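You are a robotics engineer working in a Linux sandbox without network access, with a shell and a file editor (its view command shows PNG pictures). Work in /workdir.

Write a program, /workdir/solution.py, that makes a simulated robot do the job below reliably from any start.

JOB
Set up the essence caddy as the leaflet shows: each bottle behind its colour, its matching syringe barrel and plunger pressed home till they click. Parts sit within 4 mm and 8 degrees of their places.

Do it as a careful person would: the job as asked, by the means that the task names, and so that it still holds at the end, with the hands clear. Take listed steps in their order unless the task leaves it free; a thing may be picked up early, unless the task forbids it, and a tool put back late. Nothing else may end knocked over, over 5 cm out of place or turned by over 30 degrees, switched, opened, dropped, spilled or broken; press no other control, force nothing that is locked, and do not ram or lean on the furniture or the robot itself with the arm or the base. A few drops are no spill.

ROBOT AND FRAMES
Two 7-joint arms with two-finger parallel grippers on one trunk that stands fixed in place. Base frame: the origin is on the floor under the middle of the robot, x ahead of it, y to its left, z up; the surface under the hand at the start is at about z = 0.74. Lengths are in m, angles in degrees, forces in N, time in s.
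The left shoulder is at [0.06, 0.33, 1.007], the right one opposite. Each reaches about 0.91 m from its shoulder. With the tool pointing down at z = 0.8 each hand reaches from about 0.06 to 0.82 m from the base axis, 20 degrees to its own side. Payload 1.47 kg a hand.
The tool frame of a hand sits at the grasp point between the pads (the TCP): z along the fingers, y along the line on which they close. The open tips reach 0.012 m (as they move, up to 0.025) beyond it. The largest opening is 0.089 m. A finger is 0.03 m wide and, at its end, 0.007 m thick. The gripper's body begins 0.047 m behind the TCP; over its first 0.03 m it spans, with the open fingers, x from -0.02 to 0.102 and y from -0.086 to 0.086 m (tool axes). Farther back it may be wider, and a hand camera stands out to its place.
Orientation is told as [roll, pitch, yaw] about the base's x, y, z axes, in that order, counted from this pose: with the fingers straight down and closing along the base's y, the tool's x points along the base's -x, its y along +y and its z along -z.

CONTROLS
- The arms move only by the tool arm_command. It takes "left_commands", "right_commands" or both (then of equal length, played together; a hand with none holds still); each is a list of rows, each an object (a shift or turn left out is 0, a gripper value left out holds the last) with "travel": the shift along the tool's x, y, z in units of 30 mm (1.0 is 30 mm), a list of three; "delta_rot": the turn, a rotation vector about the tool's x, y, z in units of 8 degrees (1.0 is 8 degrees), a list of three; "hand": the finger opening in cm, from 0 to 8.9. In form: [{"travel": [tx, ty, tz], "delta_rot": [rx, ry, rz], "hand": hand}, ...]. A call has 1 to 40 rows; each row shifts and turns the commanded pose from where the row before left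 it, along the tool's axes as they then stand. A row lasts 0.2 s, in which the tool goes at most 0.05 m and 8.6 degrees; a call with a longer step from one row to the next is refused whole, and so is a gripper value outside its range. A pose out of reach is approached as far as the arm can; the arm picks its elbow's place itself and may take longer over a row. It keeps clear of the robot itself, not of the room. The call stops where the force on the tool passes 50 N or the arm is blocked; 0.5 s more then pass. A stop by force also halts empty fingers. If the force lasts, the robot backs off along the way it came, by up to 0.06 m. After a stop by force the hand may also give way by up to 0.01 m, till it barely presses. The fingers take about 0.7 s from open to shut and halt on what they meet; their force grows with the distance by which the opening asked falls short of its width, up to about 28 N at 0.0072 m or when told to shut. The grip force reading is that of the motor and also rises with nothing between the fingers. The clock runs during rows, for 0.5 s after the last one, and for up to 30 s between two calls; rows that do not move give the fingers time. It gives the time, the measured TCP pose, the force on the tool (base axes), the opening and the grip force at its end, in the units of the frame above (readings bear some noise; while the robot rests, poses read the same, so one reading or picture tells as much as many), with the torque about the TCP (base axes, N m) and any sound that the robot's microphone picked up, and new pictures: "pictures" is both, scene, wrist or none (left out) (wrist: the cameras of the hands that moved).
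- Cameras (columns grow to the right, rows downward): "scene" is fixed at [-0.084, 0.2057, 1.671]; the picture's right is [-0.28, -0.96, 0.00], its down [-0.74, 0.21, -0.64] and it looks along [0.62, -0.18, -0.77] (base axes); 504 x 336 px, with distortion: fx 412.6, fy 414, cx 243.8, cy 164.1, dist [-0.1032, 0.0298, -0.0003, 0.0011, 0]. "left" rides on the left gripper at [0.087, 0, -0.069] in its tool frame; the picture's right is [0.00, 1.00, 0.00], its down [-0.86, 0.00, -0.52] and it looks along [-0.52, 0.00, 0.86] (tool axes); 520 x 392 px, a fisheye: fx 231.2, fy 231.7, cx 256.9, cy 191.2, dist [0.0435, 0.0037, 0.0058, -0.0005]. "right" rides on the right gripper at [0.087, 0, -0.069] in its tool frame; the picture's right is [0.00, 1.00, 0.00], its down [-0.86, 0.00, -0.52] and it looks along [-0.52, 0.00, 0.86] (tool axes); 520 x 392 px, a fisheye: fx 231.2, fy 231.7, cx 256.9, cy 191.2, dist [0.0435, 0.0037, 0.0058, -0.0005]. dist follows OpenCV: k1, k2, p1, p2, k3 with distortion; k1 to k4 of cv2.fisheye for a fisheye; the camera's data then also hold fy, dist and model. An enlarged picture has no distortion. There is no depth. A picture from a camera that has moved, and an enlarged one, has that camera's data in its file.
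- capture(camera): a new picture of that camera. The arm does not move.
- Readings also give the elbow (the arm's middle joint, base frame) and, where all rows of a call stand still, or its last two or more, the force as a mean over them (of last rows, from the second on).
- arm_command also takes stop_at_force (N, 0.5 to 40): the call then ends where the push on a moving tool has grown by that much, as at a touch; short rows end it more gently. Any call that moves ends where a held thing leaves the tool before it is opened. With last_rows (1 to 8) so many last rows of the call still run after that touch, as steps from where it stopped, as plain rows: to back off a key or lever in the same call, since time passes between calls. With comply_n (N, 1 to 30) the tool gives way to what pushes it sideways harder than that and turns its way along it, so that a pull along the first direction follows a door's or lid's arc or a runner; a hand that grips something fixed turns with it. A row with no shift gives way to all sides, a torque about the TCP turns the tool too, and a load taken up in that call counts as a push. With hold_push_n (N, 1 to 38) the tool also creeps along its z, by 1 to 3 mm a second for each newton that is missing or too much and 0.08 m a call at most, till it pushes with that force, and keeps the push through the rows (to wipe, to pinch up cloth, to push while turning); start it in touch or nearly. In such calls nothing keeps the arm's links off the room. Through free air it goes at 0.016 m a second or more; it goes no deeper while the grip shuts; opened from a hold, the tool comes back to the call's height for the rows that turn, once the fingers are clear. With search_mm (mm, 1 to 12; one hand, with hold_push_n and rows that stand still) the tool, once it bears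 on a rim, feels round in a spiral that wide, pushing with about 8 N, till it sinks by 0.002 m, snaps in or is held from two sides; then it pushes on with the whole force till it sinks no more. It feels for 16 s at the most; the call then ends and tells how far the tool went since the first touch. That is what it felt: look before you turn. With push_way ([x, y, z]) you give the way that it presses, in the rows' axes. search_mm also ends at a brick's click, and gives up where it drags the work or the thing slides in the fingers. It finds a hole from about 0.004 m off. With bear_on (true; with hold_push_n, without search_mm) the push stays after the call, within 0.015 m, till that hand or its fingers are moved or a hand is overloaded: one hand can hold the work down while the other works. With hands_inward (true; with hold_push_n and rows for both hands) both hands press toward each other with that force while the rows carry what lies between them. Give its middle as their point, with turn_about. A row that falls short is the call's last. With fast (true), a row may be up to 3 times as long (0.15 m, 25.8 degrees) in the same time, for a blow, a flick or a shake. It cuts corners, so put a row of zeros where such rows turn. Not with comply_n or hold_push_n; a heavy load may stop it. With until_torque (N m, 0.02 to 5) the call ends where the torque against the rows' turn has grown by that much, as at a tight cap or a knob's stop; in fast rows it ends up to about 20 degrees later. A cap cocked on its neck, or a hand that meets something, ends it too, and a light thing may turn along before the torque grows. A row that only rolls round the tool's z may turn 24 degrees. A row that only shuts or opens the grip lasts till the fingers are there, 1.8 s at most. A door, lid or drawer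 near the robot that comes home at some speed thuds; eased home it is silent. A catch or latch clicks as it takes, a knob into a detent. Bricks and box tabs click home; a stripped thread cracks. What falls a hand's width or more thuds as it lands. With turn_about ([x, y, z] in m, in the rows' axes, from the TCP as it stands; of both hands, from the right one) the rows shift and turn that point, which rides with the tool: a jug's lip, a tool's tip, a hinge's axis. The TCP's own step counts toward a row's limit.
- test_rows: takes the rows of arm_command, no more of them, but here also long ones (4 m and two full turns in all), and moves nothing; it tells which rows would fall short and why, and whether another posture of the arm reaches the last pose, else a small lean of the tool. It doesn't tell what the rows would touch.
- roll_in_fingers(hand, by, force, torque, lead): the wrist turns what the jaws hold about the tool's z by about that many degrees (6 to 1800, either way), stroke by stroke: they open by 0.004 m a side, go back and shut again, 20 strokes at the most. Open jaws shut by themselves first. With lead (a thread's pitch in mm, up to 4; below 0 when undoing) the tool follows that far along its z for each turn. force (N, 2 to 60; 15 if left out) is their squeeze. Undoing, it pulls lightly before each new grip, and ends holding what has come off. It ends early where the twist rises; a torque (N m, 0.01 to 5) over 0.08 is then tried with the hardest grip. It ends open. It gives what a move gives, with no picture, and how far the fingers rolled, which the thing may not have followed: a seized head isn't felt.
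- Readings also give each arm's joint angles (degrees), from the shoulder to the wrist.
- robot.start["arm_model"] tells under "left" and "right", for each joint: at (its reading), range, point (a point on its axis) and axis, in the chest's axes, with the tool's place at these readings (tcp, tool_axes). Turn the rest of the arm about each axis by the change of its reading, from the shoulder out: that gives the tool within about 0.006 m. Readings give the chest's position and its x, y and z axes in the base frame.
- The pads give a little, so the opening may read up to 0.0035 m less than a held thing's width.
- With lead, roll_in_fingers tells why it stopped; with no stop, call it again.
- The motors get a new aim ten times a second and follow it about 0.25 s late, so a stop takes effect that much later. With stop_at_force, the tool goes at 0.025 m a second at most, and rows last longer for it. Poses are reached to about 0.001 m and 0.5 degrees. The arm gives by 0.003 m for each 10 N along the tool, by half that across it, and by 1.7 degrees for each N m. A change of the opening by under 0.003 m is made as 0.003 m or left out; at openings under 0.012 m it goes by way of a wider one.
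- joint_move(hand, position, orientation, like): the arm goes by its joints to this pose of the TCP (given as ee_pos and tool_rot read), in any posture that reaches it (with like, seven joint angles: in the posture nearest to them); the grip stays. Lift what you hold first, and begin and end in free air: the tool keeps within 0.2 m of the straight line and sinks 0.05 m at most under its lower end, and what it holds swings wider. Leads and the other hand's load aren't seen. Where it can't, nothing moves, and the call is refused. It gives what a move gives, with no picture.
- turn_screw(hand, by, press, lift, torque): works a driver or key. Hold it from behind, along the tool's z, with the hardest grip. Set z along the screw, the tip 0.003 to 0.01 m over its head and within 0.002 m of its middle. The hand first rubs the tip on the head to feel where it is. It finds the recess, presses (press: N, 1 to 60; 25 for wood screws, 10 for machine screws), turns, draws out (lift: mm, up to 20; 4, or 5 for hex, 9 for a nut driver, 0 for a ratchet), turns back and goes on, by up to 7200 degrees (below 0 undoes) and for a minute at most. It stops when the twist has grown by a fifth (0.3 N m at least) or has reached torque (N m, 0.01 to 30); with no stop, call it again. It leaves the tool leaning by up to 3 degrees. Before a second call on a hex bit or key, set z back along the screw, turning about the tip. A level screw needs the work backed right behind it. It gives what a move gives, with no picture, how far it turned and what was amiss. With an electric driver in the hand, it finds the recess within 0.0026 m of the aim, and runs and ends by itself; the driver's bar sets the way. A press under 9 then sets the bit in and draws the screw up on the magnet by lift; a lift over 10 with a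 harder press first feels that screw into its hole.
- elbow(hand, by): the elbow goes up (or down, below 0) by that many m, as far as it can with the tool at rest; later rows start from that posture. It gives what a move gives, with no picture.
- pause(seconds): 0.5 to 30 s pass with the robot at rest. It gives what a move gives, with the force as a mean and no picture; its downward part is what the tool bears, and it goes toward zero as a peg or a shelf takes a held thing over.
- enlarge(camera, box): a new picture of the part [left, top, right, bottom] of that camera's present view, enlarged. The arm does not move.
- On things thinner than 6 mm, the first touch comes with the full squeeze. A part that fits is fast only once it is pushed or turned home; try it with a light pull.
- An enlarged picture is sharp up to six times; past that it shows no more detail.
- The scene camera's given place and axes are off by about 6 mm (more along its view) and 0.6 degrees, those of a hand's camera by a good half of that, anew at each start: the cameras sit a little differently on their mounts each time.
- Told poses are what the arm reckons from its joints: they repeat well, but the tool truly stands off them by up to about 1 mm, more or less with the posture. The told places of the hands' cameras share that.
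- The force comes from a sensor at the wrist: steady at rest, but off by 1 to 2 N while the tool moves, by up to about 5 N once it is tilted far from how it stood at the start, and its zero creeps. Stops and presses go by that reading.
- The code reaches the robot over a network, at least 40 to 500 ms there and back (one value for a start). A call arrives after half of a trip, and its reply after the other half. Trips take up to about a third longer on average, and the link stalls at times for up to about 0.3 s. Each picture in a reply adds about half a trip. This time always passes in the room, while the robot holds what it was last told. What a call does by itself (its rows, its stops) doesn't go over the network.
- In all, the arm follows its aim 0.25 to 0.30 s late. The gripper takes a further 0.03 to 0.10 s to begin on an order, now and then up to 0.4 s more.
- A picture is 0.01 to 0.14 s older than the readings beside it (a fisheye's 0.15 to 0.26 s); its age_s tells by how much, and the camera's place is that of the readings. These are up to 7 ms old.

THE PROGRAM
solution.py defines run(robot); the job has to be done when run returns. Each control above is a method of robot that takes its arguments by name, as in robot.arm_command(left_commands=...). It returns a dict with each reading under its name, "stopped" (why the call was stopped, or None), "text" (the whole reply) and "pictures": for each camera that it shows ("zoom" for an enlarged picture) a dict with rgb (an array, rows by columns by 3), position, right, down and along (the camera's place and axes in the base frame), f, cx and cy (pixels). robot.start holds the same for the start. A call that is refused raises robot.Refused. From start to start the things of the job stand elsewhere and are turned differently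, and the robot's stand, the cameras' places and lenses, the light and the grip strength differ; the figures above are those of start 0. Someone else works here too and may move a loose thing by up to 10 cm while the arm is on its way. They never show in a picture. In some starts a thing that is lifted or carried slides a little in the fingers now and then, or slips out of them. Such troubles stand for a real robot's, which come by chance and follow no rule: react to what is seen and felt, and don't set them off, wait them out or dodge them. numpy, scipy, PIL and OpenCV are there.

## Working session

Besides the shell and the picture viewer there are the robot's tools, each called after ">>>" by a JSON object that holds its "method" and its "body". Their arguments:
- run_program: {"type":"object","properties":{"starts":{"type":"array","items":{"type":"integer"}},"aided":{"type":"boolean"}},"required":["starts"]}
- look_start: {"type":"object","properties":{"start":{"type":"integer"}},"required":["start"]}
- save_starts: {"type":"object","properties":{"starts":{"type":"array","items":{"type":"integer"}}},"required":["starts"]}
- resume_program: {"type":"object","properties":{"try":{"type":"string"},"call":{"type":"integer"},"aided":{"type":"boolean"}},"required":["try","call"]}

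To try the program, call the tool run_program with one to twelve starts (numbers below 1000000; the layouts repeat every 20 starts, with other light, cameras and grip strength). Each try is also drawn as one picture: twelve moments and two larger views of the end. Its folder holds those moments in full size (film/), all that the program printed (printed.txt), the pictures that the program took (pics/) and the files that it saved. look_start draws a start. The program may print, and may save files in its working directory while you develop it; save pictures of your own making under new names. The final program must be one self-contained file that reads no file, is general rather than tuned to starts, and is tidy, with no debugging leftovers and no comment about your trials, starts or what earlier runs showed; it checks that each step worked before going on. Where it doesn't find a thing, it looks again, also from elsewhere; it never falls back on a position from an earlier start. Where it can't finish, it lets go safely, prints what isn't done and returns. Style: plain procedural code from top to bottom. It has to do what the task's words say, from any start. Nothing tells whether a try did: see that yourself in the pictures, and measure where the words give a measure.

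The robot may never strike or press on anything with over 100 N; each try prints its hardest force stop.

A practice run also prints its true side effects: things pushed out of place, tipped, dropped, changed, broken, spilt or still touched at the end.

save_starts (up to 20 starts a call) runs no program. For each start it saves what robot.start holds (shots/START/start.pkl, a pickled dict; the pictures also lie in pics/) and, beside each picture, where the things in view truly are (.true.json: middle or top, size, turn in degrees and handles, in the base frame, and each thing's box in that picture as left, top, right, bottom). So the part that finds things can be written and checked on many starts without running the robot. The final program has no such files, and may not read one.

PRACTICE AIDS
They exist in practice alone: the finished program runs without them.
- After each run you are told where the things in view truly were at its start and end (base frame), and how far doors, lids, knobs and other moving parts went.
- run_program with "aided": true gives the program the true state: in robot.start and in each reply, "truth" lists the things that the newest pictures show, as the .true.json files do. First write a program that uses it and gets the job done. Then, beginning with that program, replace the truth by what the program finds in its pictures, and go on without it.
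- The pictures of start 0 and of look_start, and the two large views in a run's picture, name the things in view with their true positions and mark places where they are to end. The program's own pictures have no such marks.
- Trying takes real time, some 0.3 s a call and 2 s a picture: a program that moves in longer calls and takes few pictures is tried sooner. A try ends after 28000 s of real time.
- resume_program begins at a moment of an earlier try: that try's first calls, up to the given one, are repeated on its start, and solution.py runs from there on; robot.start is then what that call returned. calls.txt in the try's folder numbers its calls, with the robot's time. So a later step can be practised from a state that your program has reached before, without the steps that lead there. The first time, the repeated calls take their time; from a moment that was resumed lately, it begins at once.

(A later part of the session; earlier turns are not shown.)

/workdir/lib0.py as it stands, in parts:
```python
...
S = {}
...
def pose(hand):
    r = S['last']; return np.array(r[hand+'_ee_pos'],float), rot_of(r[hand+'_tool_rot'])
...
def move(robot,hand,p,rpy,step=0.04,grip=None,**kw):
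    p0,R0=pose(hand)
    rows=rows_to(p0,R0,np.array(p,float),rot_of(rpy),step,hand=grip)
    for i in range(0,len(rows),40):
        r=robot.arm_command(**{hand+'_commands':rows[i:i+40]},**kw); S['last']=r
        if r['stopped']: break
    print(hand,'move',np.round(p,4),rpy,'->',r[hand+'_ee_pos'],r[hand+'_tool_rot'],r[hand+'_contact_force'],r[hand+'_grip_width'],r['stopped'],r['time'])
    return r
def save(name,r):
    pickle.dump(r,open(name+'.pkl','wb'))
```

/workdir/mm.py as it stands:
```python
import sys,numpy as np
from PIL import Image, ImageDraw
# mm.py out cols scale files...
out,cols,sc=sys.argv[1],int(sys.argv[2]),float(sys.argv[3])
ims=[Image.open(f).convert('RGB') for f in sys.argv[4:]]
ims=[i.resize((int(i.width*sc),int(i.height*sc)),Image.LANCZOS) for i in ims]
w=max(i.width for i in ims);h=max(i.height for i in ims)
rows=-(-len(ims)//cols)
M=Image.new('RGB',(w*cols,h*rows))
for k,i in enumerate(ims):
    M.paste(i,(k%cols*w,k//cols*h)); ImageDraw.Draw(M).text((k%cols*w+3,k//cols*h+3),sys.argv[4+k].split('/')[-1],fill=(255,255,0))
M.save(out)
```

View /workdir/a.png

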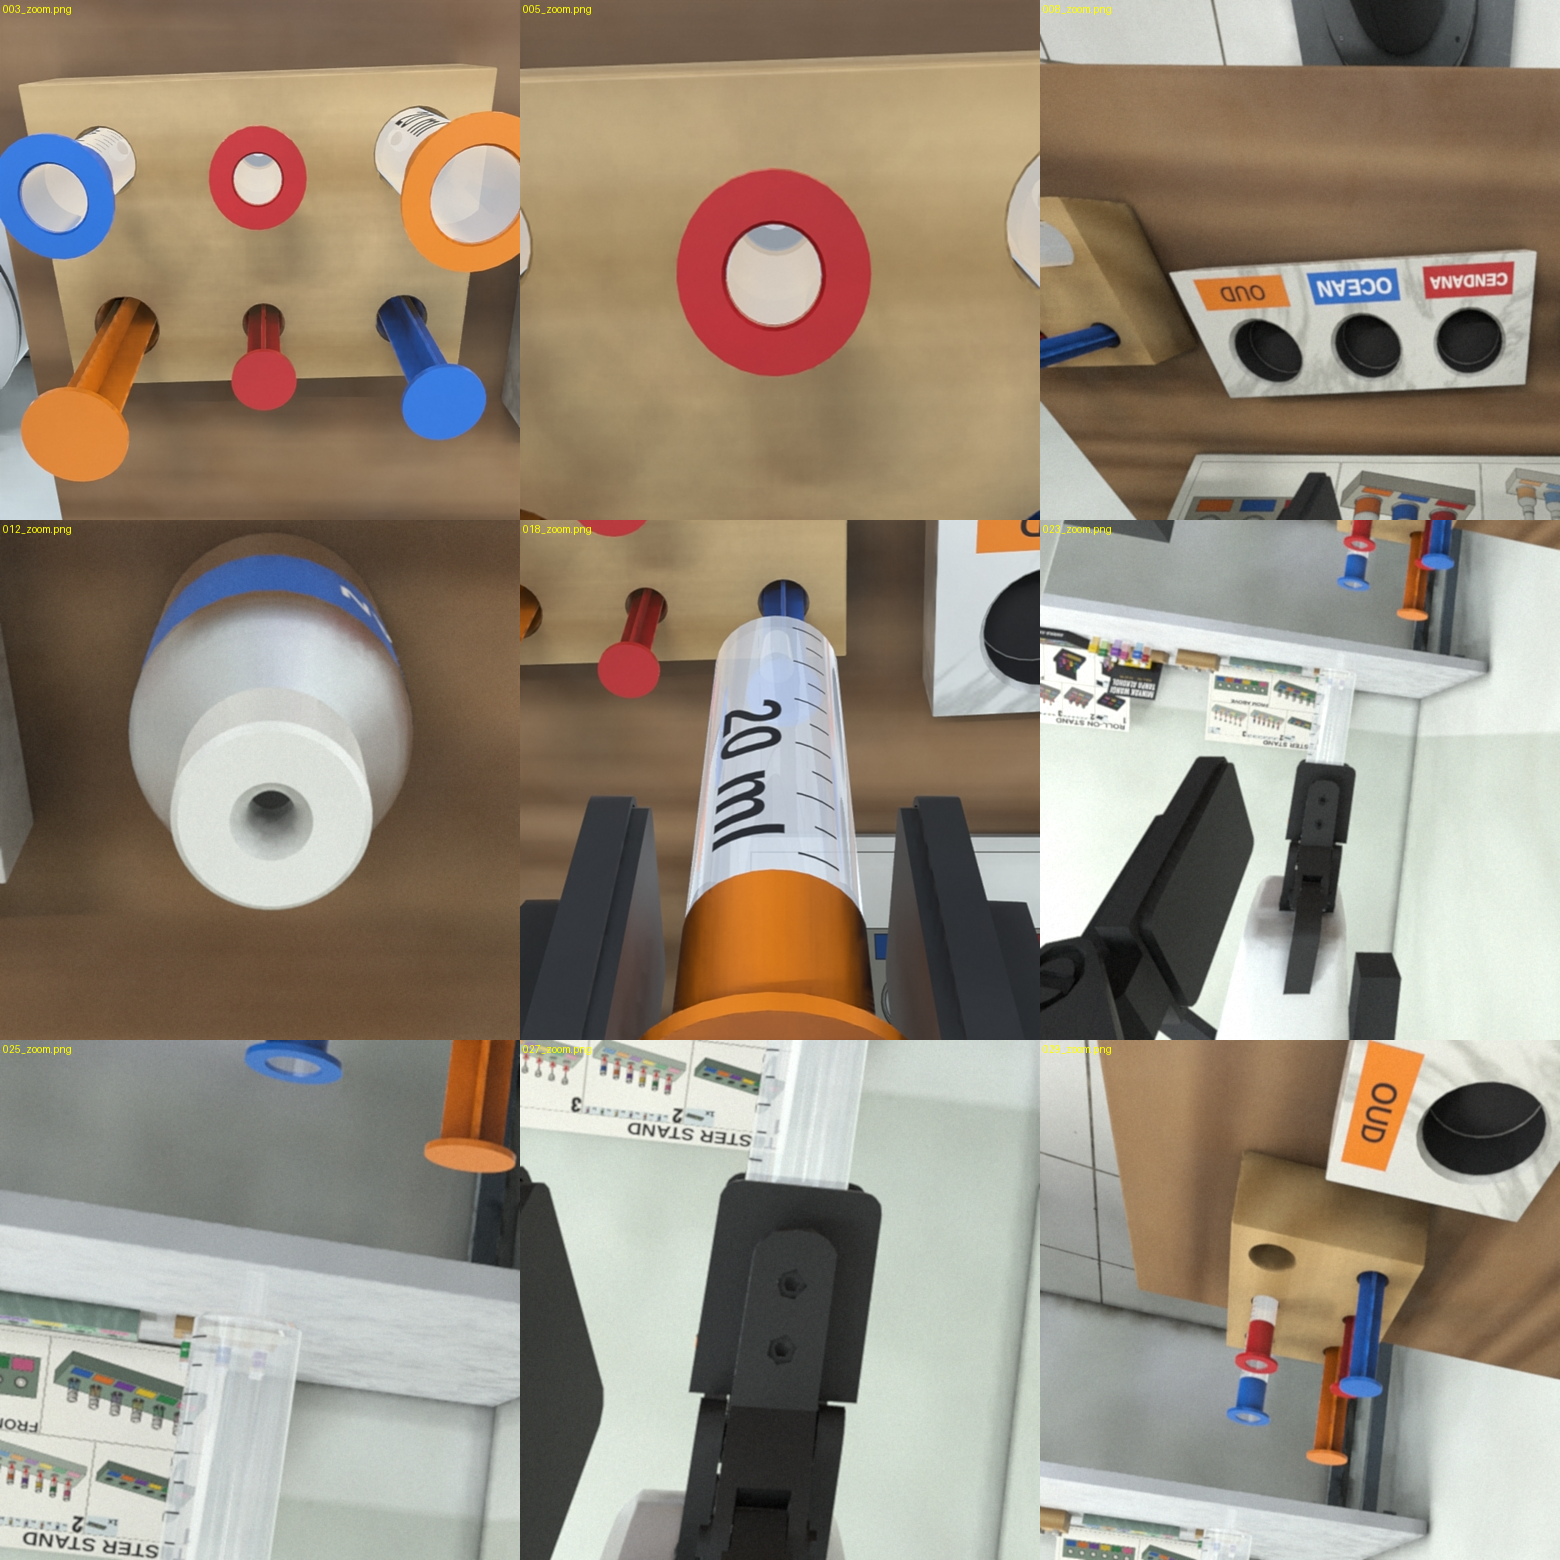

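View /workdir/runs/004_start9/film.png

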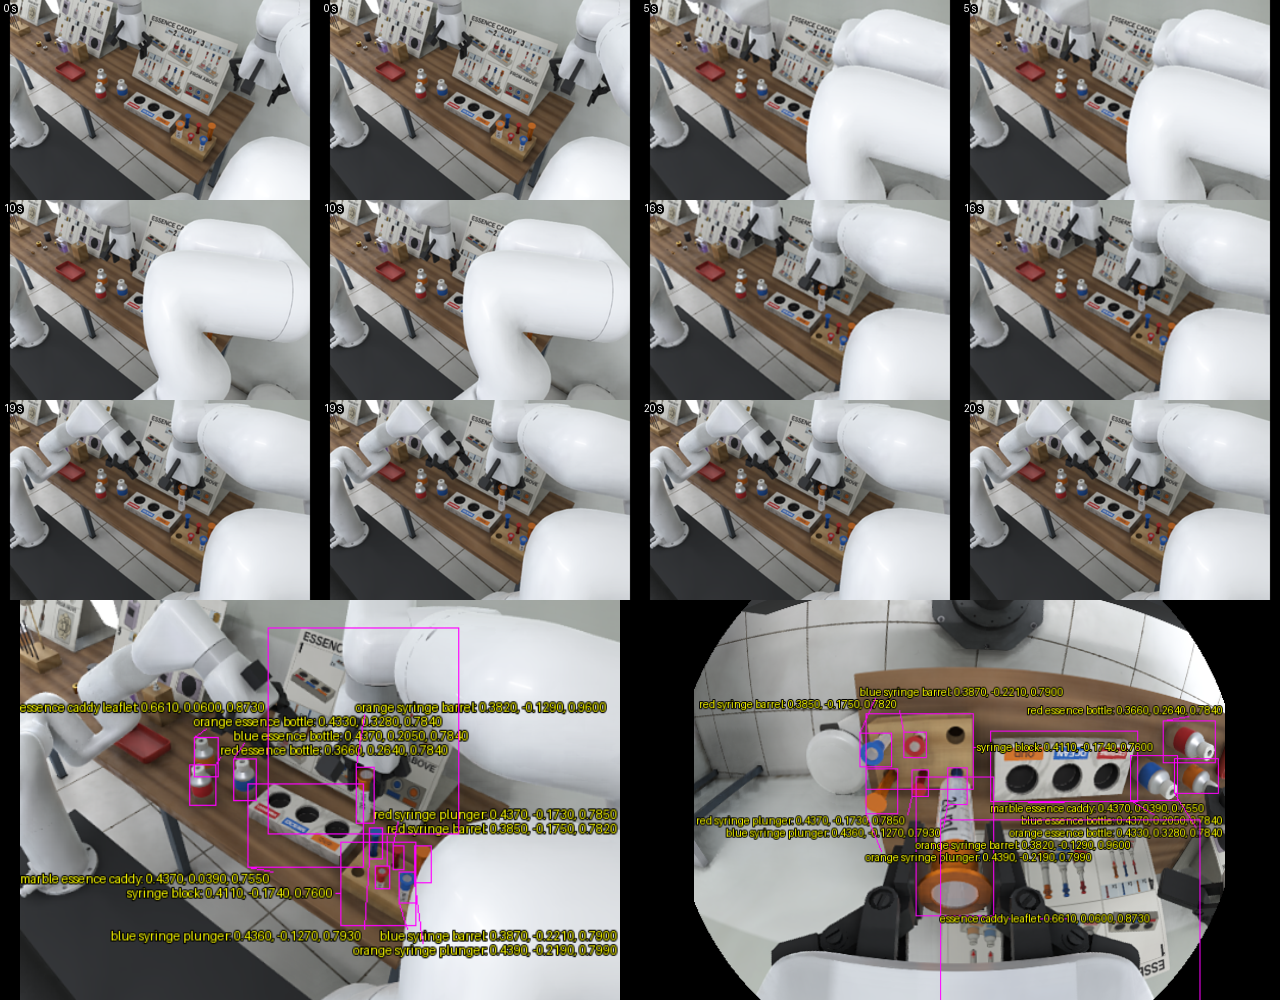

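```bash
cd /workdir; cat > rect.py <<'E'
import numpy as np, cv2, json, sys
from PIL import Image
def load(f):
    c=json.load(open(f.replace('.png','.json'))); c['rgb']=np.array(Image.open(f).convert('RGB')); return c
def proj(c,P):
    R=np.array([c['right'],c['down'],c['along']]); q=(P-np.array(c['position']))@R.T
    if c.get('model')=='fisheye':
        r=np.hypot(q[...,0],q[...,1]); th=np.arctan2(r,q[...,2]); k=c['dist']
        d=th*(1+k[0]*th**2+k[1]*th**4+k[2]*th**6+k[3]*th**8)/np.maximum(r,1e-9)
        return np.stack([c['f']*q[...,0]*d+c['cx'],c['fy']*q[...,1]*d+c['cy']],-1)
    return np.stack([c['f']*q[...,0]/q[...,2]+c['cx'],c['f']*q[...,1]/q[...,2]+c['cy']],-1)
def rect(c,centre,yaw,w,h,res):
    a=np.radians(yaw);ex=np.array([np.cos(a),np.sin(a),0]);ey=np.array([-np.sin(a),np.cos(a),0])
    u,v=np.meshgrid(np.arange(-w/2,w/2,res),np.arange(h/2,-h/2,-res))
    uv=proj(c,np.array(centre)+u[...,None]*ex+v[...,None]*ey).astype(np.float32)
    return cv2.remap(c['rgb'],uv[...,0],uv[...,1],cv2.INTER_CUBIC)
if __name__=='__main__':
    c=load('runs/004_start9/pics/008_zoom.png');print({k:v for k,v in c.items() if k!='rgb'})
    a=rect(c,[0.437,0.039,0.77],-87,0.26,0.12,0.0002)
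    c=load('runs/003_start9/pics/004_zoom.png')
    b=rect(c,[0.437,0.039,0.77],-87,0.26,0.12,0.0002)
    for i in (a,b):
        for x in range(0,1300,50): i[:10,x]=255
        for y in range(0,600,50): i[y,:10]=255
    Image.fromarray(np.vstack([a,b])).save('a.png')
E
python3 rect.py
```

```text
{'position': [0.3797, 0.0992, 0.9695], 'right': [-0.0019, 1.0, -0.0014], 'down': [0.8558, 0.0023, 0.5173], 'along': [0.5173, -0.0002, -0.8558], 'f': 293.9, 'cx': 409.8, 'cy': 409.5, 'age_s': 0.192}
```

View /workdir/a.png

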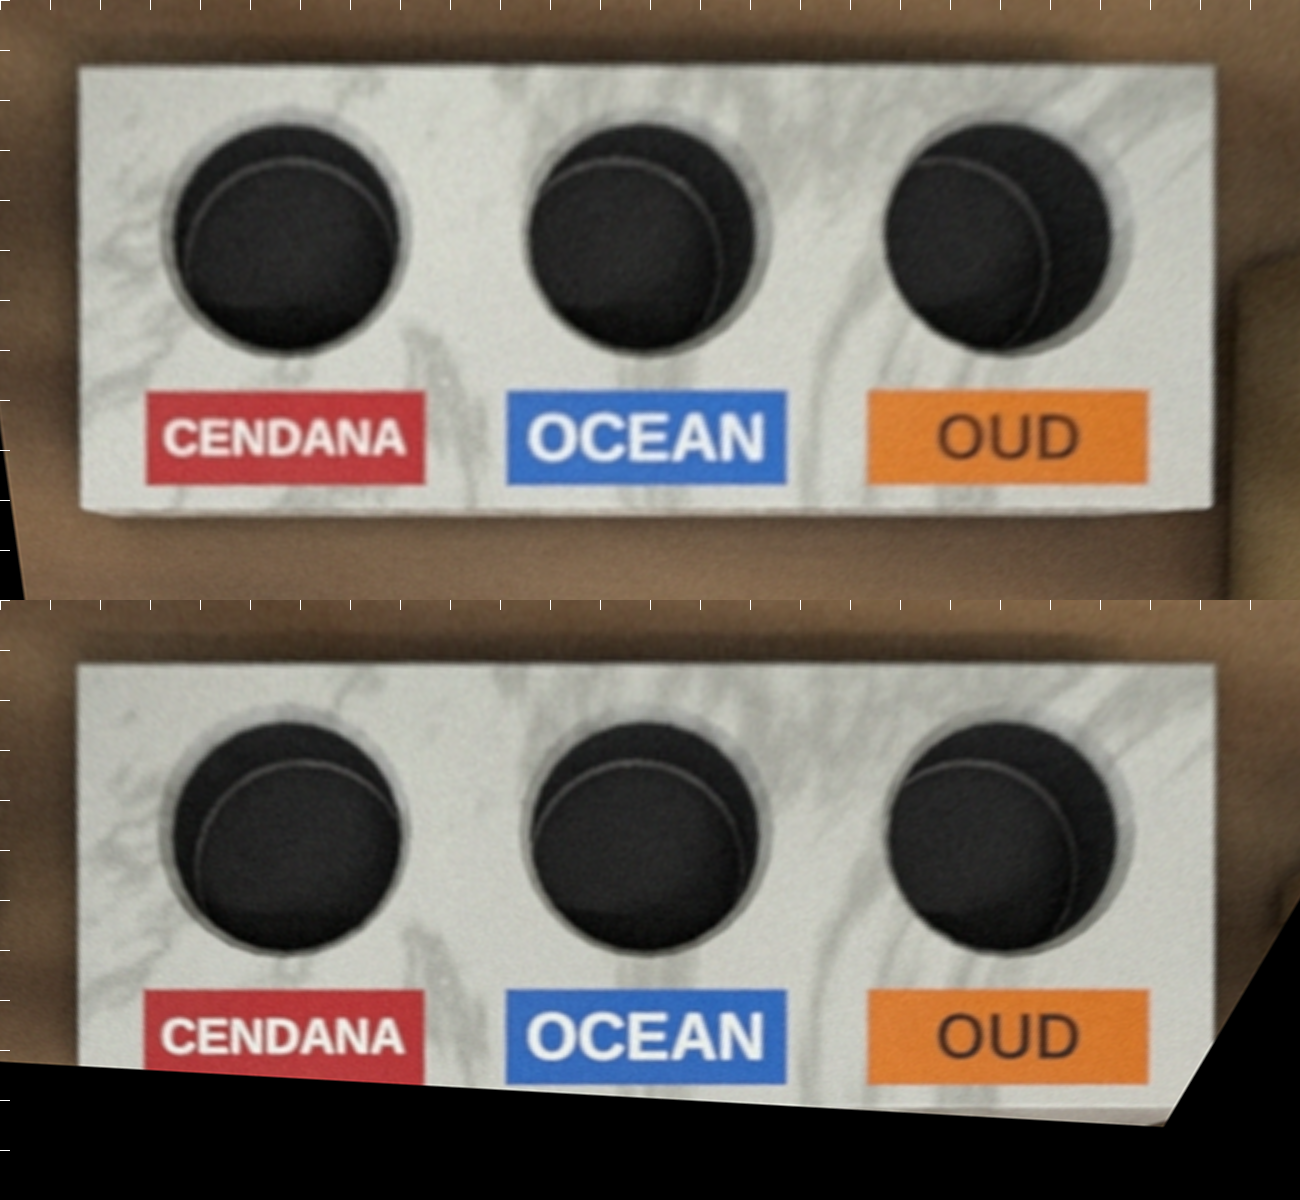

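```bash
cd /workdir; cat lib0.py > solution.py; cat >> solution.py <<'E'
def T(robot,name):
    return [t for t in robot.start['truth'] if t['name']==name][0]
def proj(cam,P):
    R=np.array([cam['right'],cam['down'],cam['along']]); q=R@(np.array(P)-cam['position'])
    uv,_=cv2.fisheye.projectPoints(q.reshape(1,1,3),np.zeros(3),np.zeros(3),np.array([[cam['f'],0,cam['cx']],[0,cam['fy'],cam['cy']],[0,0,1]]),np.array(cam['dist']))
    return uv.ravel()
def zoom(robot,hand,P,half):
    cam=dict(robot.start['pictures'][hand]); p,R=pose(hand)
    cam['position']=p+R@[0.087,0,-0.069]; cam['right']=R@[0,1,0]; cam['down']=R@[-0.8564,0,-0.5163]; cam['along']=R@[-0.5163,0,0.8564]
    u,v=proj(cam,P)
    r=robot.enlarge(camera=hand,box=[int(max(0,u-half)),int(max(0,v-half)),int(min(519,u+half)),int(min(391,v+half))])
    return r
def short(r,hand):
    print('   ',[l for l in r['text'].split('\n') if not l.startswith(('left_','right_','chest','right j','left j'))],r[hand+'_ee_pos'],r[hand+'_contact_force'],r[hand+'_grip_width'],[k for k in r if not k.startswith(('left','right','chest'))])
def grip(robot,hand,w,**kw):
    r=robot.arm_command(**{hand+'_commands':[{'hand':w}]},**kw);S['last']=r;short(r,hand)
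def tr(r,name):
    print('   truth',[(t['centre'],t['tilt'],t['foot_top_z']) for t in r['truth'] if t['name']==name])
def run(robot):
    S['last']=robot.start
    c=T(robot,'marble essence caddy'); a=np.radians(c['yaw']); ex=np.array([np.cos(a),np.sin(a),0]); ey=np.array([-np.sin(a),np.cos(a),0])
    W={k:np.array(c['centre'])+ex*0.072*i+ey*0.011 for k,i in (('red',-1),('blue',0),('orange',1))}
    move(robot,'right',[0.35,-0.40,1.05],[0,0,0])
    for k in ('orange','blue','red'):
        p=T(robot,k+' essence bottle')['centre']; w=W[k]
        move(robot,'left',[p[0],p[1],0.95],[0,0,0],grip=4.5)
        move(robot,'left',[p[0],p[1],0.837],[0,0,0],step=0.02)
        grip(robot,'left',0)
        move(robot,'left',[p[0],p[1],0.95],[0,0,0],step=0.02)
        move(robot,'left',[w[0],w[1],0.95],[0,0,0])
        move(robot,'left',[w[0],w[1],0.875],[0,0,0],step=0.02,pictures='wrist')
        zoom(robot,'left',[w[0],w[1],0.83],100)
        r=move(robot,'left',[w[0],w[1],0.83],[0,0,0],step=0.004,stop_at_force=5,pictures='wrist'); short(r,'left'); tr(r,k+' essence bottle')
        grip(robot,'left',4.5)
        r=move(robot,'left',[w[0],w[1],0.95],[0,0,0],step=0.02,pictures='wrist'); tr(r,k+' essence bottle')
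    move(robot,'left',[0.35,0.45,1.05],[0,0,0])
    for k,top,wd in (('orange',0.846,3.0),('blue',0.834,2.6),('red',0.818,2.3)):
        p=T(robot,k+' syringe barrel')['centre']; w=W[k]; L=top-0.746
        move(robot,'right',[p[0],p[1],1.0],[0,0,0],grip=wd+1.0)
        move(robot,'right',[p[0],p[1],top+0.04],[0,0,0])
        move(robot,'right',[p[0],p[1],top+0.003],[0,0,0],step=0.01,stop_at_force=5)
        grip(robot,'right',0)
        move(robot,'right',[p[0],p[1],1.05],[0,0,0],step=0.02)
        move(robot,'right',[w[0],w[1],1.05],[0,0,0])
        r=move(robot,'right',[w[0],w[1],0.85+L],[0,0,0],step=0.02,pictures='wrist'); tr(r,k+' syringe barrel')
        zoom(robot,'right',[w[0],w[1],0.85],45)
        zoom(robot,'right',[w[0],w[1],0.85+L],60)
        for f in (4,6,6,6):
            r=move(robot,'right',[w[0],w[1],0.81+L],[0,0,0],step=0.002,stop_at_force=f,pictures='wrist'); short(r,'right'); tr(r,k+' syringe barrel')
        grip(robot,'right',wd+1.0)
        r=move(robot,'right',[w[0],w[1],1.0],[0,0,0],step=0.02,pictures='wrist'); tr(r,k+' syringe barrel')
E
```

```text
(no output)
```

>>> {"method": "run_program", "body": {"starts": [9], "aided": true}}

```text
start 9: the program ran to its end; ended at 130 s after 77 calls; force stops 0; side effects: none; picture: runs/005_start9/film.png
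truly, at the start (base frame, m): marble essence caddy middle [0.437, 0.039, 0.755], turned -87.0 degrees; red essence bottle middle [0.366, 0.264, 0.784], turned 175.0 degrees; blue essence bottle middle [0.437, 0.205, 0.784], turned -162.0 degrees; orange essence bottle middle [0.433, 0.328, 0.784], turned -89.0 degrees; red syringe barrel middle [0.385, -0.175, 0.782], turned -88.0 degrees; red syringe plunger middle [0.437, -0.173, 0.785], turned -88.0 degrees; blue syringe barrel middle [0.387, -0.221, 0.79], turned -88.0 degrees; blue syringe plunger middle [0.436, -0.127, 0.793], turned -88.0 degrees; orange syringe barrel middle [0.384, -0.129, 0.796], turned -88.0 degrees; orange syringe plunger middle [0.439, -0.219, 0.799], turned -88.0 degrees; essence caddy leaflet middle [0.661, 0.06, 0.873], turned -90.0 degrees; syringe block middle [0.411, -0.174, 0.76], turned -88.0 degrees
truly, at the end (base frame, m): marble essence caddy middle [0.437, 0.039, 0.755], turned -87.0 degrees; red essence bottle middle [0.444, 0.112, 0.792], turned 174.0 degrees; blue essence bottle middle [0.447, 0.039, 0.792], turned -161.0 degrees; orange essence bottle middle [0.452, -0.033, 0.792], turned -89.0 degrees; red syringe barrel middle [0.444, 0.112, 0.867], turned -88.0 degrees; red syringe plunger middle [0.437, -0.173, 0.785], turned -88.0 degrees; blue syringe barrel middle [0.447, 0.039, 0.875], turned -88.0 degrees; blue syringe plunger middle [0.436, -0.127, 0.793], turned -88.0 degrees; orange syringe barrel middle [0.452, -0.033, 0.881], turned -88.0 degrees; orange syringe plunger middle [0.439, -0.219, 0.799], turned -88.0 degrees; essence caddy leaflet middle [0.661, 0.06, 0.873], turned -90.0 degrees; white spray pump middle [0.505, 0.58, 0.802], turned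 -90.0 degrees; scrap tray middle [0.395, 0.53, 0.752], turned -90.0 degrees; pump block middle [0.505, 0.58, 0.786], turned -90.0 degrees; syringe block middle [0.411, -0.174, 0.76], turned -88.0 degrees; perfume flacon middle [0.49, 0.72, 0.787], turned -90.0 degrees
se now lies on the row's line, as far along as the tool got"] [0.4446, 0.1111, 0.9091] [0.3, -0.3, 1.1] 0.0236 ['stopped', 'text', 'time', 'stopped in row 10 (right hand)', 'truth', 'pictures']
   truth [([0.444, 0.112, 0.87], 0, [0.834, 0.906])]
right move [0.4442 0.1115 0.882 ] [0, 0, 0] -> [0.4448, 0.1111, 0.9071] [-0.1, 0.2, -0.2] [0.2, -0.4, -0.7] 0.0236 stopped in row 5 (right hand): the force on the tool changed by as much as was asked; the commanded pose now lies on the row's line, as far along as the tool got 124.2
    ['time: 124.2', "stopped in row 5 (right hand): the force on the tool changed by as much as was asked; the commanded pose now lies on the row's line, as far along as the tool got"] [0.4448, 0.1111, 0.9071] [0.2, -0.4, -0.7] 0.0236 ['stopped', 'text', 'time', 'stopped in row 5 (right hand)', 'truth', 'pictures']
   truth [([0.444, 0.111, 0.868], 1, [0.832, 0.904])]
right move [0.4442 0.1115 0.882 ] [0, 0, 0] -> [0.4457, 0.1115, 0.9067] [0.1, 0.0, -0.2] [0.5, -0.3, 0.6] 0.0236 stopped in row 5 (right hand): the force on the tool changed by as much as was asked; the commanded pose now lies on the row's line, as far along as the tool got 125.7
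    ['time: 125.7', "stopped in row 5 (right hand): the force on the tool changed by as much as was asked; the commanded pose now lies on the row's line, as far along as the tool got"] [0.4457, 0.1115, 0.9067] [0.5, -0.3, 0.6] 0.0236 ['stopped', 'text', 'time', 'stopped in row 5 (right hand)', 'truth', 'pictures']
   truth [([0.444, 0.112, 0.867], 1, [0.831, 0.904])]
right move [0.4442 0.1115 0.882 ] [0, 0, 0] -> [0.4458, 0.1114, 0.9065] [0.3, -0.3, -0.2] [0.3, -0.7, 0.3] 0.0236 stopped in row 5 (right hand): the force on the tool changed by as much as was asked; the commanded pose now lies on the row's line, as far along as the tool got 127.3
    ['time: 127.3', "stopped in row 5 (right hand): the force on the tool changed by as much as was asked; the commanded pose now lies on the row's line, as far along as the tool got"] [0.4458, 0.1114, 0.9065] [0.3, -0.7, 0.3] 0.0236 ['stopped', 'text', 'time', 'stopped in row 5 (right hand)', 'truth', 'pictures']
   truth [([0.444, 0.112, 0.867], 1, [0.831, 0.904])]
    ['time: 128.4'] [0.4449, 0.1108, 0.9064] [0.1, -0.4, 0.3] 0.0332 ['stopped', 'text', 'time', 'truth', 'pictures']
right move [0.4442 0.1115 1.    ] [0, 0, 0] -> [0.4437, 0.1113, 1.0001] [0.2, 0.0, -0.2] [0.2, -0.4, 0.3] 0.0332 None 130.0
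   truth [([0.444, 0.112, 0.867], 1, [0.831, 0.904])]
```

```bash
cd /workdir; sed -e "s/the force on the tool changed by as much as was asked; the commanded pose now lies on the row's line, as far along as the tool got/F/g" -e "s/\['stopped', 'text'.*\]$//" runs/005_start9/printed.txt | grep -v "^left move.*None" | cut -c1-220; python3 mm.py a.png 3 1 $(ls runs/005_start9/pics/*zoom*.png)
```

```text
right move [ 0.35 -0.4   1.05] [0, 0, 0] -> [0.3496, -0.4007, 1.0497] [0.0, -0.1, 0.0] [0.2, 0.0, 0.3] 0.0888 None 1.6
    ['time: 6.6'] [0.4324, 0.3283, 0.8368] [0.4, 0.1, 0.2] 0.0268 
left move [ 0.4518 -0.0323  0.83  ] [0, 0, 0] -> [0.4521, -0.033, 0.8453] [0.1, 0.0, -0.1] [-0.1, 0.2, 0.3] 0.0268 stopped in row 10 (left hand): F 16.1
    ['time: 16.1', "stopped in row 10 (left hand): F"] [0.4521, -0.033, 0.8453] [-0.1, 0.2, 0.3] 0.0268 
   truth [([0.452, -0.034, 0.792], 0, [0.748, 0.836])]
    ['time: 17.2'] [0.4521, -0.033, 0.8453] [0.2, 0.0, -0.1] 0.0452 
   truth [([0.452, -0.033, 0.792], 0, [0.748, 0.836])]
    ['time: 24.7'] [0.4376, 0.2056, 0.8378] [0.1, -0.6, 0.8] 0.026 
left move [0.448  0.0396 0.83  ] [0, 0, 0] -> [0.4481, 0.0401, 0.8461] [0.0, -0.1, 0.3] [-0.2, 0.1, 0.3] 0.0256 stopped in row 10 (left hand): F 32.4
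    ['time: 32.4', "stopped in row 10 (left hand): F"] [0.4481, 0.0401, 0.8461] [-0.2, 0.1, 0.3] 0.0256 
   truth [([0.447, 0.039, 0.792], 0, [0.748, 0.836])]
    ['time: 33.6'] [0.4481, 0.0401, 0.846] [-0.1, 0.0, 0.0] 0.0448 
   truth [([0.447, 0.039, 0.792], 0, [0.748, 0.836])]
    ['time: 42.0'] [0.3658, 0.2644, 0.8375] [-0.1, 0.1, 0.3] 0.0268 
left move [0.4442 0.1115 0.83  ] [0, 0, 0] -> [0.4441, 0.1113, 0.8457] [0.1, -0.1, 0.0] [0.1, 0.3, 0.5] 0.0268 stopped in row 10 (left hand): F 51.3
    ['time: 51.3', "stopped in row 10 (left hand): F"] [0.4441, 0.1113, 0.8457] [0.1, 0.3, 0.5] 0.0268 
   truth [([0.444, 0.11, 0.792], 0, [0.748, 0.836])]
    ['time: 52.4'] [0.4442, 0.1113, 0.8458] [0.1, 0.1, 0.0] 0.0452 
   truth [([0.443, 0.112, 0.792], 0, [0.748, 0.836])]
right move [ 0.384 -0.129  1.   ] [0, 0, 0] -> [0.3836, -0.1286, 0.9999] [-0.1, 0.0, 0.0] [0.5, -0.5, 0.5] 0.04 None 59.0
right move [ 0.384 -0.129  0.886] [0, 0, 0] -> [0.3847, -0.1293, 0.8858] [0.0, 0.1, 0.1] [0.4, -0.5, 0.3] 0.04 None 60.3
right move [ 0.384 -0.129  0.849] [0, 0, 0] -> [0.3833, -0.1291, 0.849] [0.1, 0.0, 0.0] [0.4, -0.4, 0.4] 0.04 None 62.4
    ['time: 63.4'] [0.3831, -0.1291, 0.8487] [0.2, -0.5, 0.1] 0.0312 
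right move [ 0.384 -0.129  1.05 ] [0, 0, 0] -> [0.3842, -0.1291, 1.0504] [0.0, 0.0, 0.0] [0.3, -0.1, -0.2] 0.0312 None 66.2
right move [ 0.4518 -0.0323  1.05  ] [0, 0, 0] -> [0.4518, -0.0319, 1.0492] [0.1, 0.0, 0.0] [0.4, -0.4, -0.2] 0.0312 None 67.6
right move [ 0.4518 -0.0323  0.95  ] [0, 0, 0] -> [0.4522, -0.0325, 0.9513] [0.1, 0.0, 0.0] [0.4, -0.4, 0.3] 0.0312 None 69.2
   truth [([0.452, -0.032, 0.898], 0, [0.848, 0.949])]
right move [ 0.4518 -0.0323  0.91  ] [0, 0, 0] -> [0.4532, -0.0327, 0.9364] [0.1, 0.0, 0.0] [0.8, -0.5, 1.3] 0.0312 stopped in row 10 (right hand): F 72.2
    ['time: 72.2', "stopped in row 10 (right hand): F"] [0.4532, -0.0327, 0.9364] [0.8, -0.5, 1.3] 0.0312 
   truth [([0.453, -0.033, 0.884], 1, [0.833, 0.934])]
right move [ 0.4518 -0.0323  0.91  ] [0, 0, 0] -> [0.4524, -0.0325, 0.9345] [0.1, -0.2, 0.0] [0.4, -0.1, -0.2] 0.0312 stopped in row 5 (right hand): F 73.8
    ['time: 73.8', "stopped in row 5 (right hand): F"] [0.4524, -0.0325, 0.9345] [0.4, -0.1, -0.2] 0.0312 
   truth [([0.452, -0.033, 0.882], 1, [0.831, 0.932])]
right move [ 0.4518 -0.0323  0.91  ] [0, 0, 0] -> [0.4521, -0.0324, 0.9344] [0.0, -0.2, 0.0] [0.9, -0.1, 0.5] 0.0312 stopped in row 4 (right hand): F 75.3
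    ['time: 75.3', "stopped in row 4 (right hand): F"] [0.4521, -0.0324, 0.9344] [0.9, -0.1, 0.5] 0.0312 
   truth [([0.452, -0.033, 0.882], 1, [0.831, 0.932])]
right move [ 0.4518 -0.0323  0.91  ] [0, 0, 0] -> [0.4525, -0.0322, 0.9343] [-0.1, -0.2, -0.1] [0.5, -0.2, 0.7] 0.0312 stopped in row 4 (right hand): F 76.8
    ['time: 76.8', "stopped in row 4 (right hand): F"] [0.4525, -0.0322, 0.9343] [0.5, -0.2, 0.7] 0.0312 
   truth [([0.452, -0.032, 0.881], 1, [0.831, 0.932])]
    ['time: 77.9'] [0.4519, -0.0329, 0.9341] [0.4, -0.4, 0.3] 0.04 
right move [ 0.4518 -0.0323  1.    ] [0, 0, 0] -> [0.4517, -0.0327, 1.0001] [-0.3, 0.1, -0.1] [0.6, 0.0, 0.1] 0.04 None 79.3
   truth [([0.452, -0.033, 0.881], 1, [0.831, 0.932])]
right move [ 0.387 -0.221  1.   ] [0, 0, 0] -> [0.3884, -0.2203, 1.0] [0.1, 0.1, 0.4] [0.2, -0.2, 0.4] 0.036 None 81.7
right move [ 0.387 -0.221  0.874] [0, 0, 0] -> [0.3864, -0.2202, 0.8738] [0.1, 0.2, 0.0] [0.4, -0.4, 0.2] 0.036 None 83.2
right move [ 0.387 -0.221  0.837] [0, 0, 0] -> [0.3879, -0.2216, 0.837] [0.2, 0.1, -0.1] [0.5, -0.5, 0.5] 0.036 None 85.5
    ['time: 86.5'] [0.3878, -0.2215, 0.837] [0.3, 0.0, 0.2] 0.0264 
right move [ 0.387 -0.221  1.05 ] [0, 0, 0] -> [0.3865, -0.2217, 1.0502] [0.1, 0.0, -0.2] [0.2, -0.3, 0.0] 0.0264 None 90.1
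right move [0.448  0.0396 1.05  ] [0, 0, 0] -> [0.4482, 0.0394, 1.0514] [0.2, -0.1, -0.2] [0.4, -0.5, 0.9] 0.0264 None 92.2
right move [0.448  0.0396 0.938 ] [0, 0, 0] -> [0.4473, 0.0389, 0.9366] [0.0, 0.1, 0.3] [0.4, -0.2, 0.5] 0.0264 None 94.1
   truth [([0.446, 0.04, 0.889], 1, [0.845, 0.934])]
right move [0.448  0.0396 0.898 ] [0, 0, 0] -> [0.4474, 0.0391, 0.9248] [0.0, 0.0, 0.4] [0.7, -0.3, 1.6] 0.0264 stopped in row 10 (right hand): F 97.0
    ['time: 97.0', "stopped in row 10 (right hand): F"] [0.4474, 0.0391, 0.9248] [0.7, -0.3, 1.6] 0.0264 
   truth [([0.447, 0.039, 0.878], 0, [0.834, 0.922])]
right move [0.448  0.0396 0.898 ] [0, 0, 0] -> [0.4478, 0.0391, 0.9225] [0.0, 0.1, 0.4] [0.7, -0.7, 0.6] 0.0264 stopped in row 5 (right hand): F 98.5
    ['time: 98.5', "stopped in row 5 (right hand): F"] [0.4478, 0.0391, 0.9225] [0.7, -0.7, 0.6] 0.0264 
   truth [([0.447, 0.039, 0.875], 0, [0.831, 0.92])]
right move [0.448  0.0396 0.898 ] [0, 0, 0] -> [0.448, 0.0392, 0.9225] [0.0, 0.0, -0.1] [0.8, -0.2, 0.8] 0.0264 stopped in row 4 (right hand): F 100.0
    ['time: 100.0', "stopped in row 4 (right hand): F"] [0.448, 0.0392, 0.9225] [0.8, -0.2, 0.8] 0.0264 
   truth [([0.447, 0.039, 0.875], 0, [0.831, 0.92])]
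right move [0.448  0.0396 0.898 ] [0, 0, 0] -> [0.4476, 0.0386, 0.9225] [0.0, 0.0, -0.1] [0.9, 0.0, 0.6] 0.0264 stopped in row 4 (right hand): F 101.4
    ['time: 101.4', "stopped in row 4 (right hand): F"] [0.4476, 0.0386, 0.9225] [0.9, 0.0, 0.6] 0.0264 
   truth [([0.446, 0.039, 0.875], 0, [0.831, 0.92])]
    ['time: 102.5'] [0.4476, 0.0386, 0.9224] [0.4, -0.1, 0.4] 0.0364 
right move [0.448  0.0396 1.    ] [0, 0, 0] -> [0.4475, 0.0397, 1.0] [0.1, 0.0, -0.2] [0.4, -0.2, 0.3] 0.0364 None 103.9
   truth [([0.447, 0.039, 0.875], 0, [0.831, 0.919])]
right move [ 0.385 -0.175  1.   ] [0, 0, 0] -> [0.3865, -0.1743, 1.0006] [0.0, 0.3, 0.4] [0.1, -0.6, 0.4] 0.0332 None 106.6
right move [ 0.385 -0.175  0.858] [0, 0, 0] -> [0.3855, -0.1755, 0.8584] [-0.3, -0.1, 0.0] [0.3, -0.5, 0.2] 0.0332 None 108.0
right move [ 0.385 -0.175  0.821] [0, 0, 0] -> [0.3854, -0.1754, 0.8211] [-0.2, -0.2, -0.1] [0.8, 0.0, 0.4] 0.0332 None 110.1
    ['time: 111.5'] [0.3857, -0.1751, 0.821] [0.5, -0.3, 0.7] 0.0236 
right move [ 0.385 -0.175  1.05 ] [0, 0, 0] -> [0.3836, -0.1752, 1.0501] [-0.1, -0.4, -0.1] [0.4, -0.4, 0.4] 0.0236 None 115.3
right move [0.4442 0.1115 1.05  ] [0, 0, 0] -> [0.4431, 0.1114, 1.0484] [0.0, 0.1, 0.2] [0.1, -0.4, 0.2] 0.0236 None 117.7
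right move [0.4442 0.1115 0.922 ] [0, 0, 0] -> [0.445, 0.1108, 0.9232] [0.0, 0.1, -0.2] [0.1, -0.6, 0.4] 0.0236 None 119.7
   truth [([0.444, 0.111, 0.884], 0, [0.848, 0.92])]
right move [0.4442 0.1115 0.882 ] [0, 0, 0] -> [0.4446, 0.1111, 0.9091] [0.0, 0.2, -0.2] [0.3, -0.3, 1.1] 0.0236 stopped in row 10 (right hand): F 122.6
    ['time: 122.6', "stopped in row 10 (right hand): F"] [0.4446, 0.1111, 0.9091] [0.3, -0.3, 1.1] 0.0236 
   truth [([0.444, 0.112, 0.87], 0, [0.834, 0.906])]
right move [0.4442 0.1115 0.882 ] [0, 0, 0] -> [0.4448, 0.1111, 0.9071] [-0.1, 0.2, -0.2] [0.2, -0.4, -0.7] 0.0236 stopped in row 5 (right hand): F 124.2
    ['time: 124.2', "stopped in row 5 (right hand): F"] [0.4448, 0.1111, 0.9071] [0.2, -0.4, -0.7] 0.0236 
   truth [([0.444, 0.111, 0.868], 1, [0.832, 0.904])]
right move [0.4442 0.1115 0.882 ] [0, 0, 0] -> [0.4457, 0.1115, 0.9067] [0.1, 0.0, -0.2] [0.5, -0.3, 0.6] 0.0236 stopped in row 5 (right hand): F 125.7
    ['time: 125.7', "stopped in row 5 (right hand): F"] [0.4457, 0.1115, 0.9067] [0.5, -0.3, 0.6] 0.0236 
   truth [([0.444, 0.112, 0.867], 1, [0.831, 0.904])]
right move [0.4442 0.1115 0.882 ] [0, 0, 0] -> [0.4458, 0.1114, 0.9065] [0.3, -0.3, -0.2] [0.3, -0.7, 0.3] 0.0236 stopped in row 5 (right hand): F 127.3
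    ['time: 127.3', "stopped in row 5 (right hand): F"] [0.4458, 0.1114, 0.9065] [0.3, -0.7, 0.3] 0.0236 
   truth [([0.444, 0.112, 0.867], 1, [0.831, 0.904])]
    ['time: 128.4'] [0.4449, 0.1108, 0.9064] [0.1, -0.4, 0.3] 0.0332 
right move [0.4442 0.1115 1.    ] [0, 0, 0] -> [0.4437, 0.1113, 1.0001] [0.2, 0.0, -0.2] [0.2, -0.4, 0.3] 0.0332 None 130.0
   truth [([0.444, 0.112, 0.867], 1, [0.831, 0.904])]
```

View /workdir/a.png

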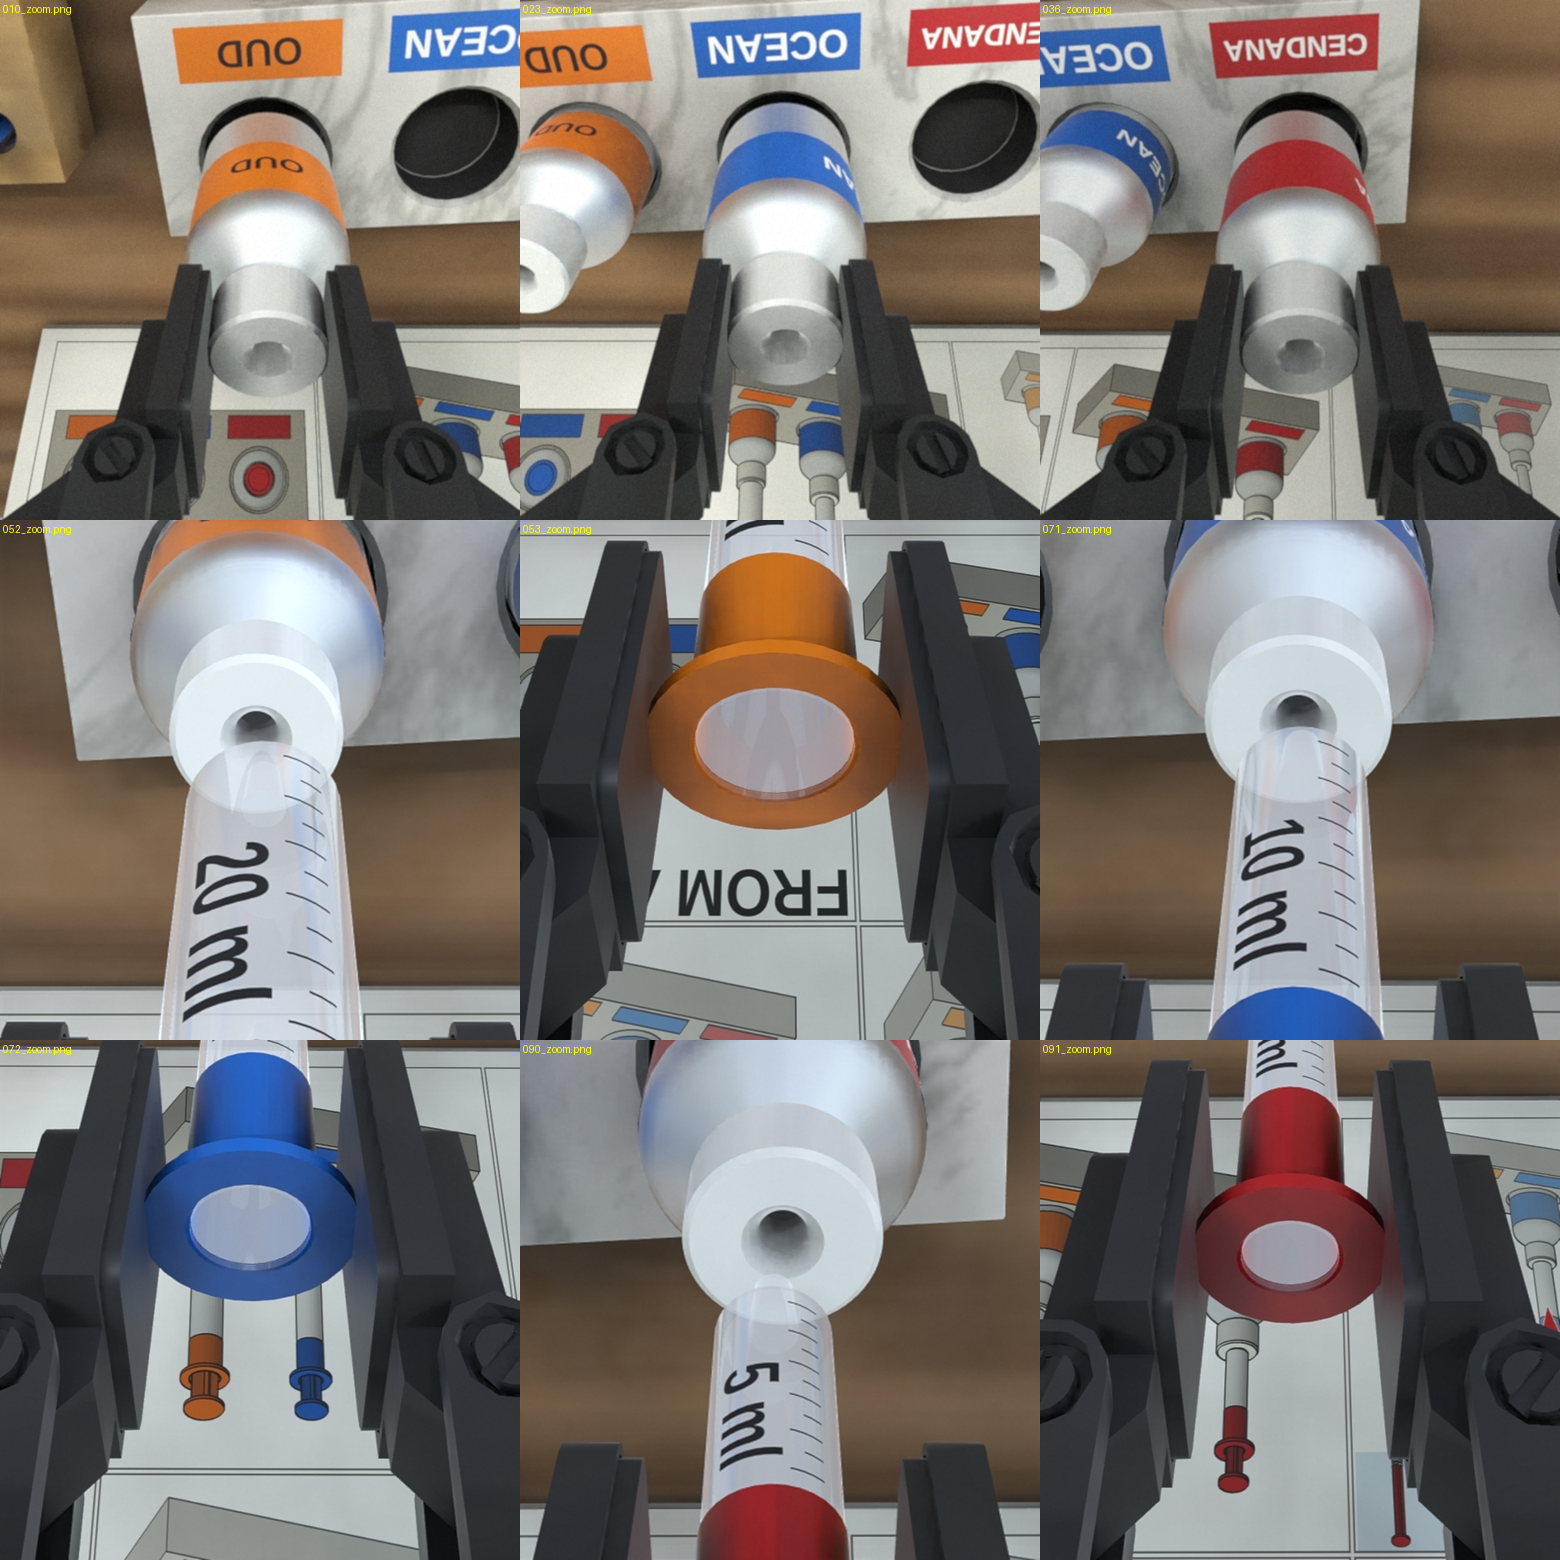

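```bash
cd /workdir; sed -n '33,50p' runs/005_start9/calls.txt; python3 - <<'E'
s=open('solution.py').read()
s=s[:s.index('def run(robot)')]
open('lib1.py','w').write(s)
s+='''
def call(robot,hand,rows,name=None,**kw):
    r=robot.arm_command(**{hand+'_commands':rows},pictures='wrist' if name else 'none',**kw);S['last']=r
    print(kw,[l for l in r['text'].split('\\n') if not l.startswith(('left_','right_','chest','right j','left j'))],r[hand+'_ee_pos'],r[hand+'_tool_rot'],r[hand+'_contact_force'],r.get(hand+'_mean force'),r[hand+'_grip_width'],[k for k in r if not k.startswith(('left','right','chest'))])
    if name: tr(r,name)
    return r
'''
open('lib1.py','w').write(s)
s+='''
def run(robot):
    S['last']=robot.start
    for f in (6,10,14,18,22,26):
        call(robot,'right',[{}]*6,'orange syringe barrel',hold_push_n=f)
    call(robot,'right',[{'travel':[0,0,-0.02]}]*6,'orange syringe barrel',stop_at_force=4)
    call(robot,'right',[{}]*3,'orange syringe barrel')
    grip(robot,'right',4.0)
    call(robot,'right',[{'travel':[0,0,-1]}]*2,'orange syringe barrel')
    zoom(robot,'right',[0.452,-0.033,0.88],80)
'''
open('solution.py','w').write(s)
E
```

```text
33 59.0 s arm_command
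34 60.3 s arm_command
35 62.4 s arm_command
36 63.4 s arm_command
37 66.2 s arm_command
38 67.6 s arm_command
39 69.2 s arm_command
40 69.3 s enlarge
41 69.5 s enlarge
42 72.2 s arm_command
43 73.8 s arm_command
44 75.3 s arm_command
45 76.8 s arm_command
46 77.9 s arm_command
47 79.3 s arm_command
48 81.7 s arm_command
49 83.2 s arm_command
50 85.5 s arm_command
```

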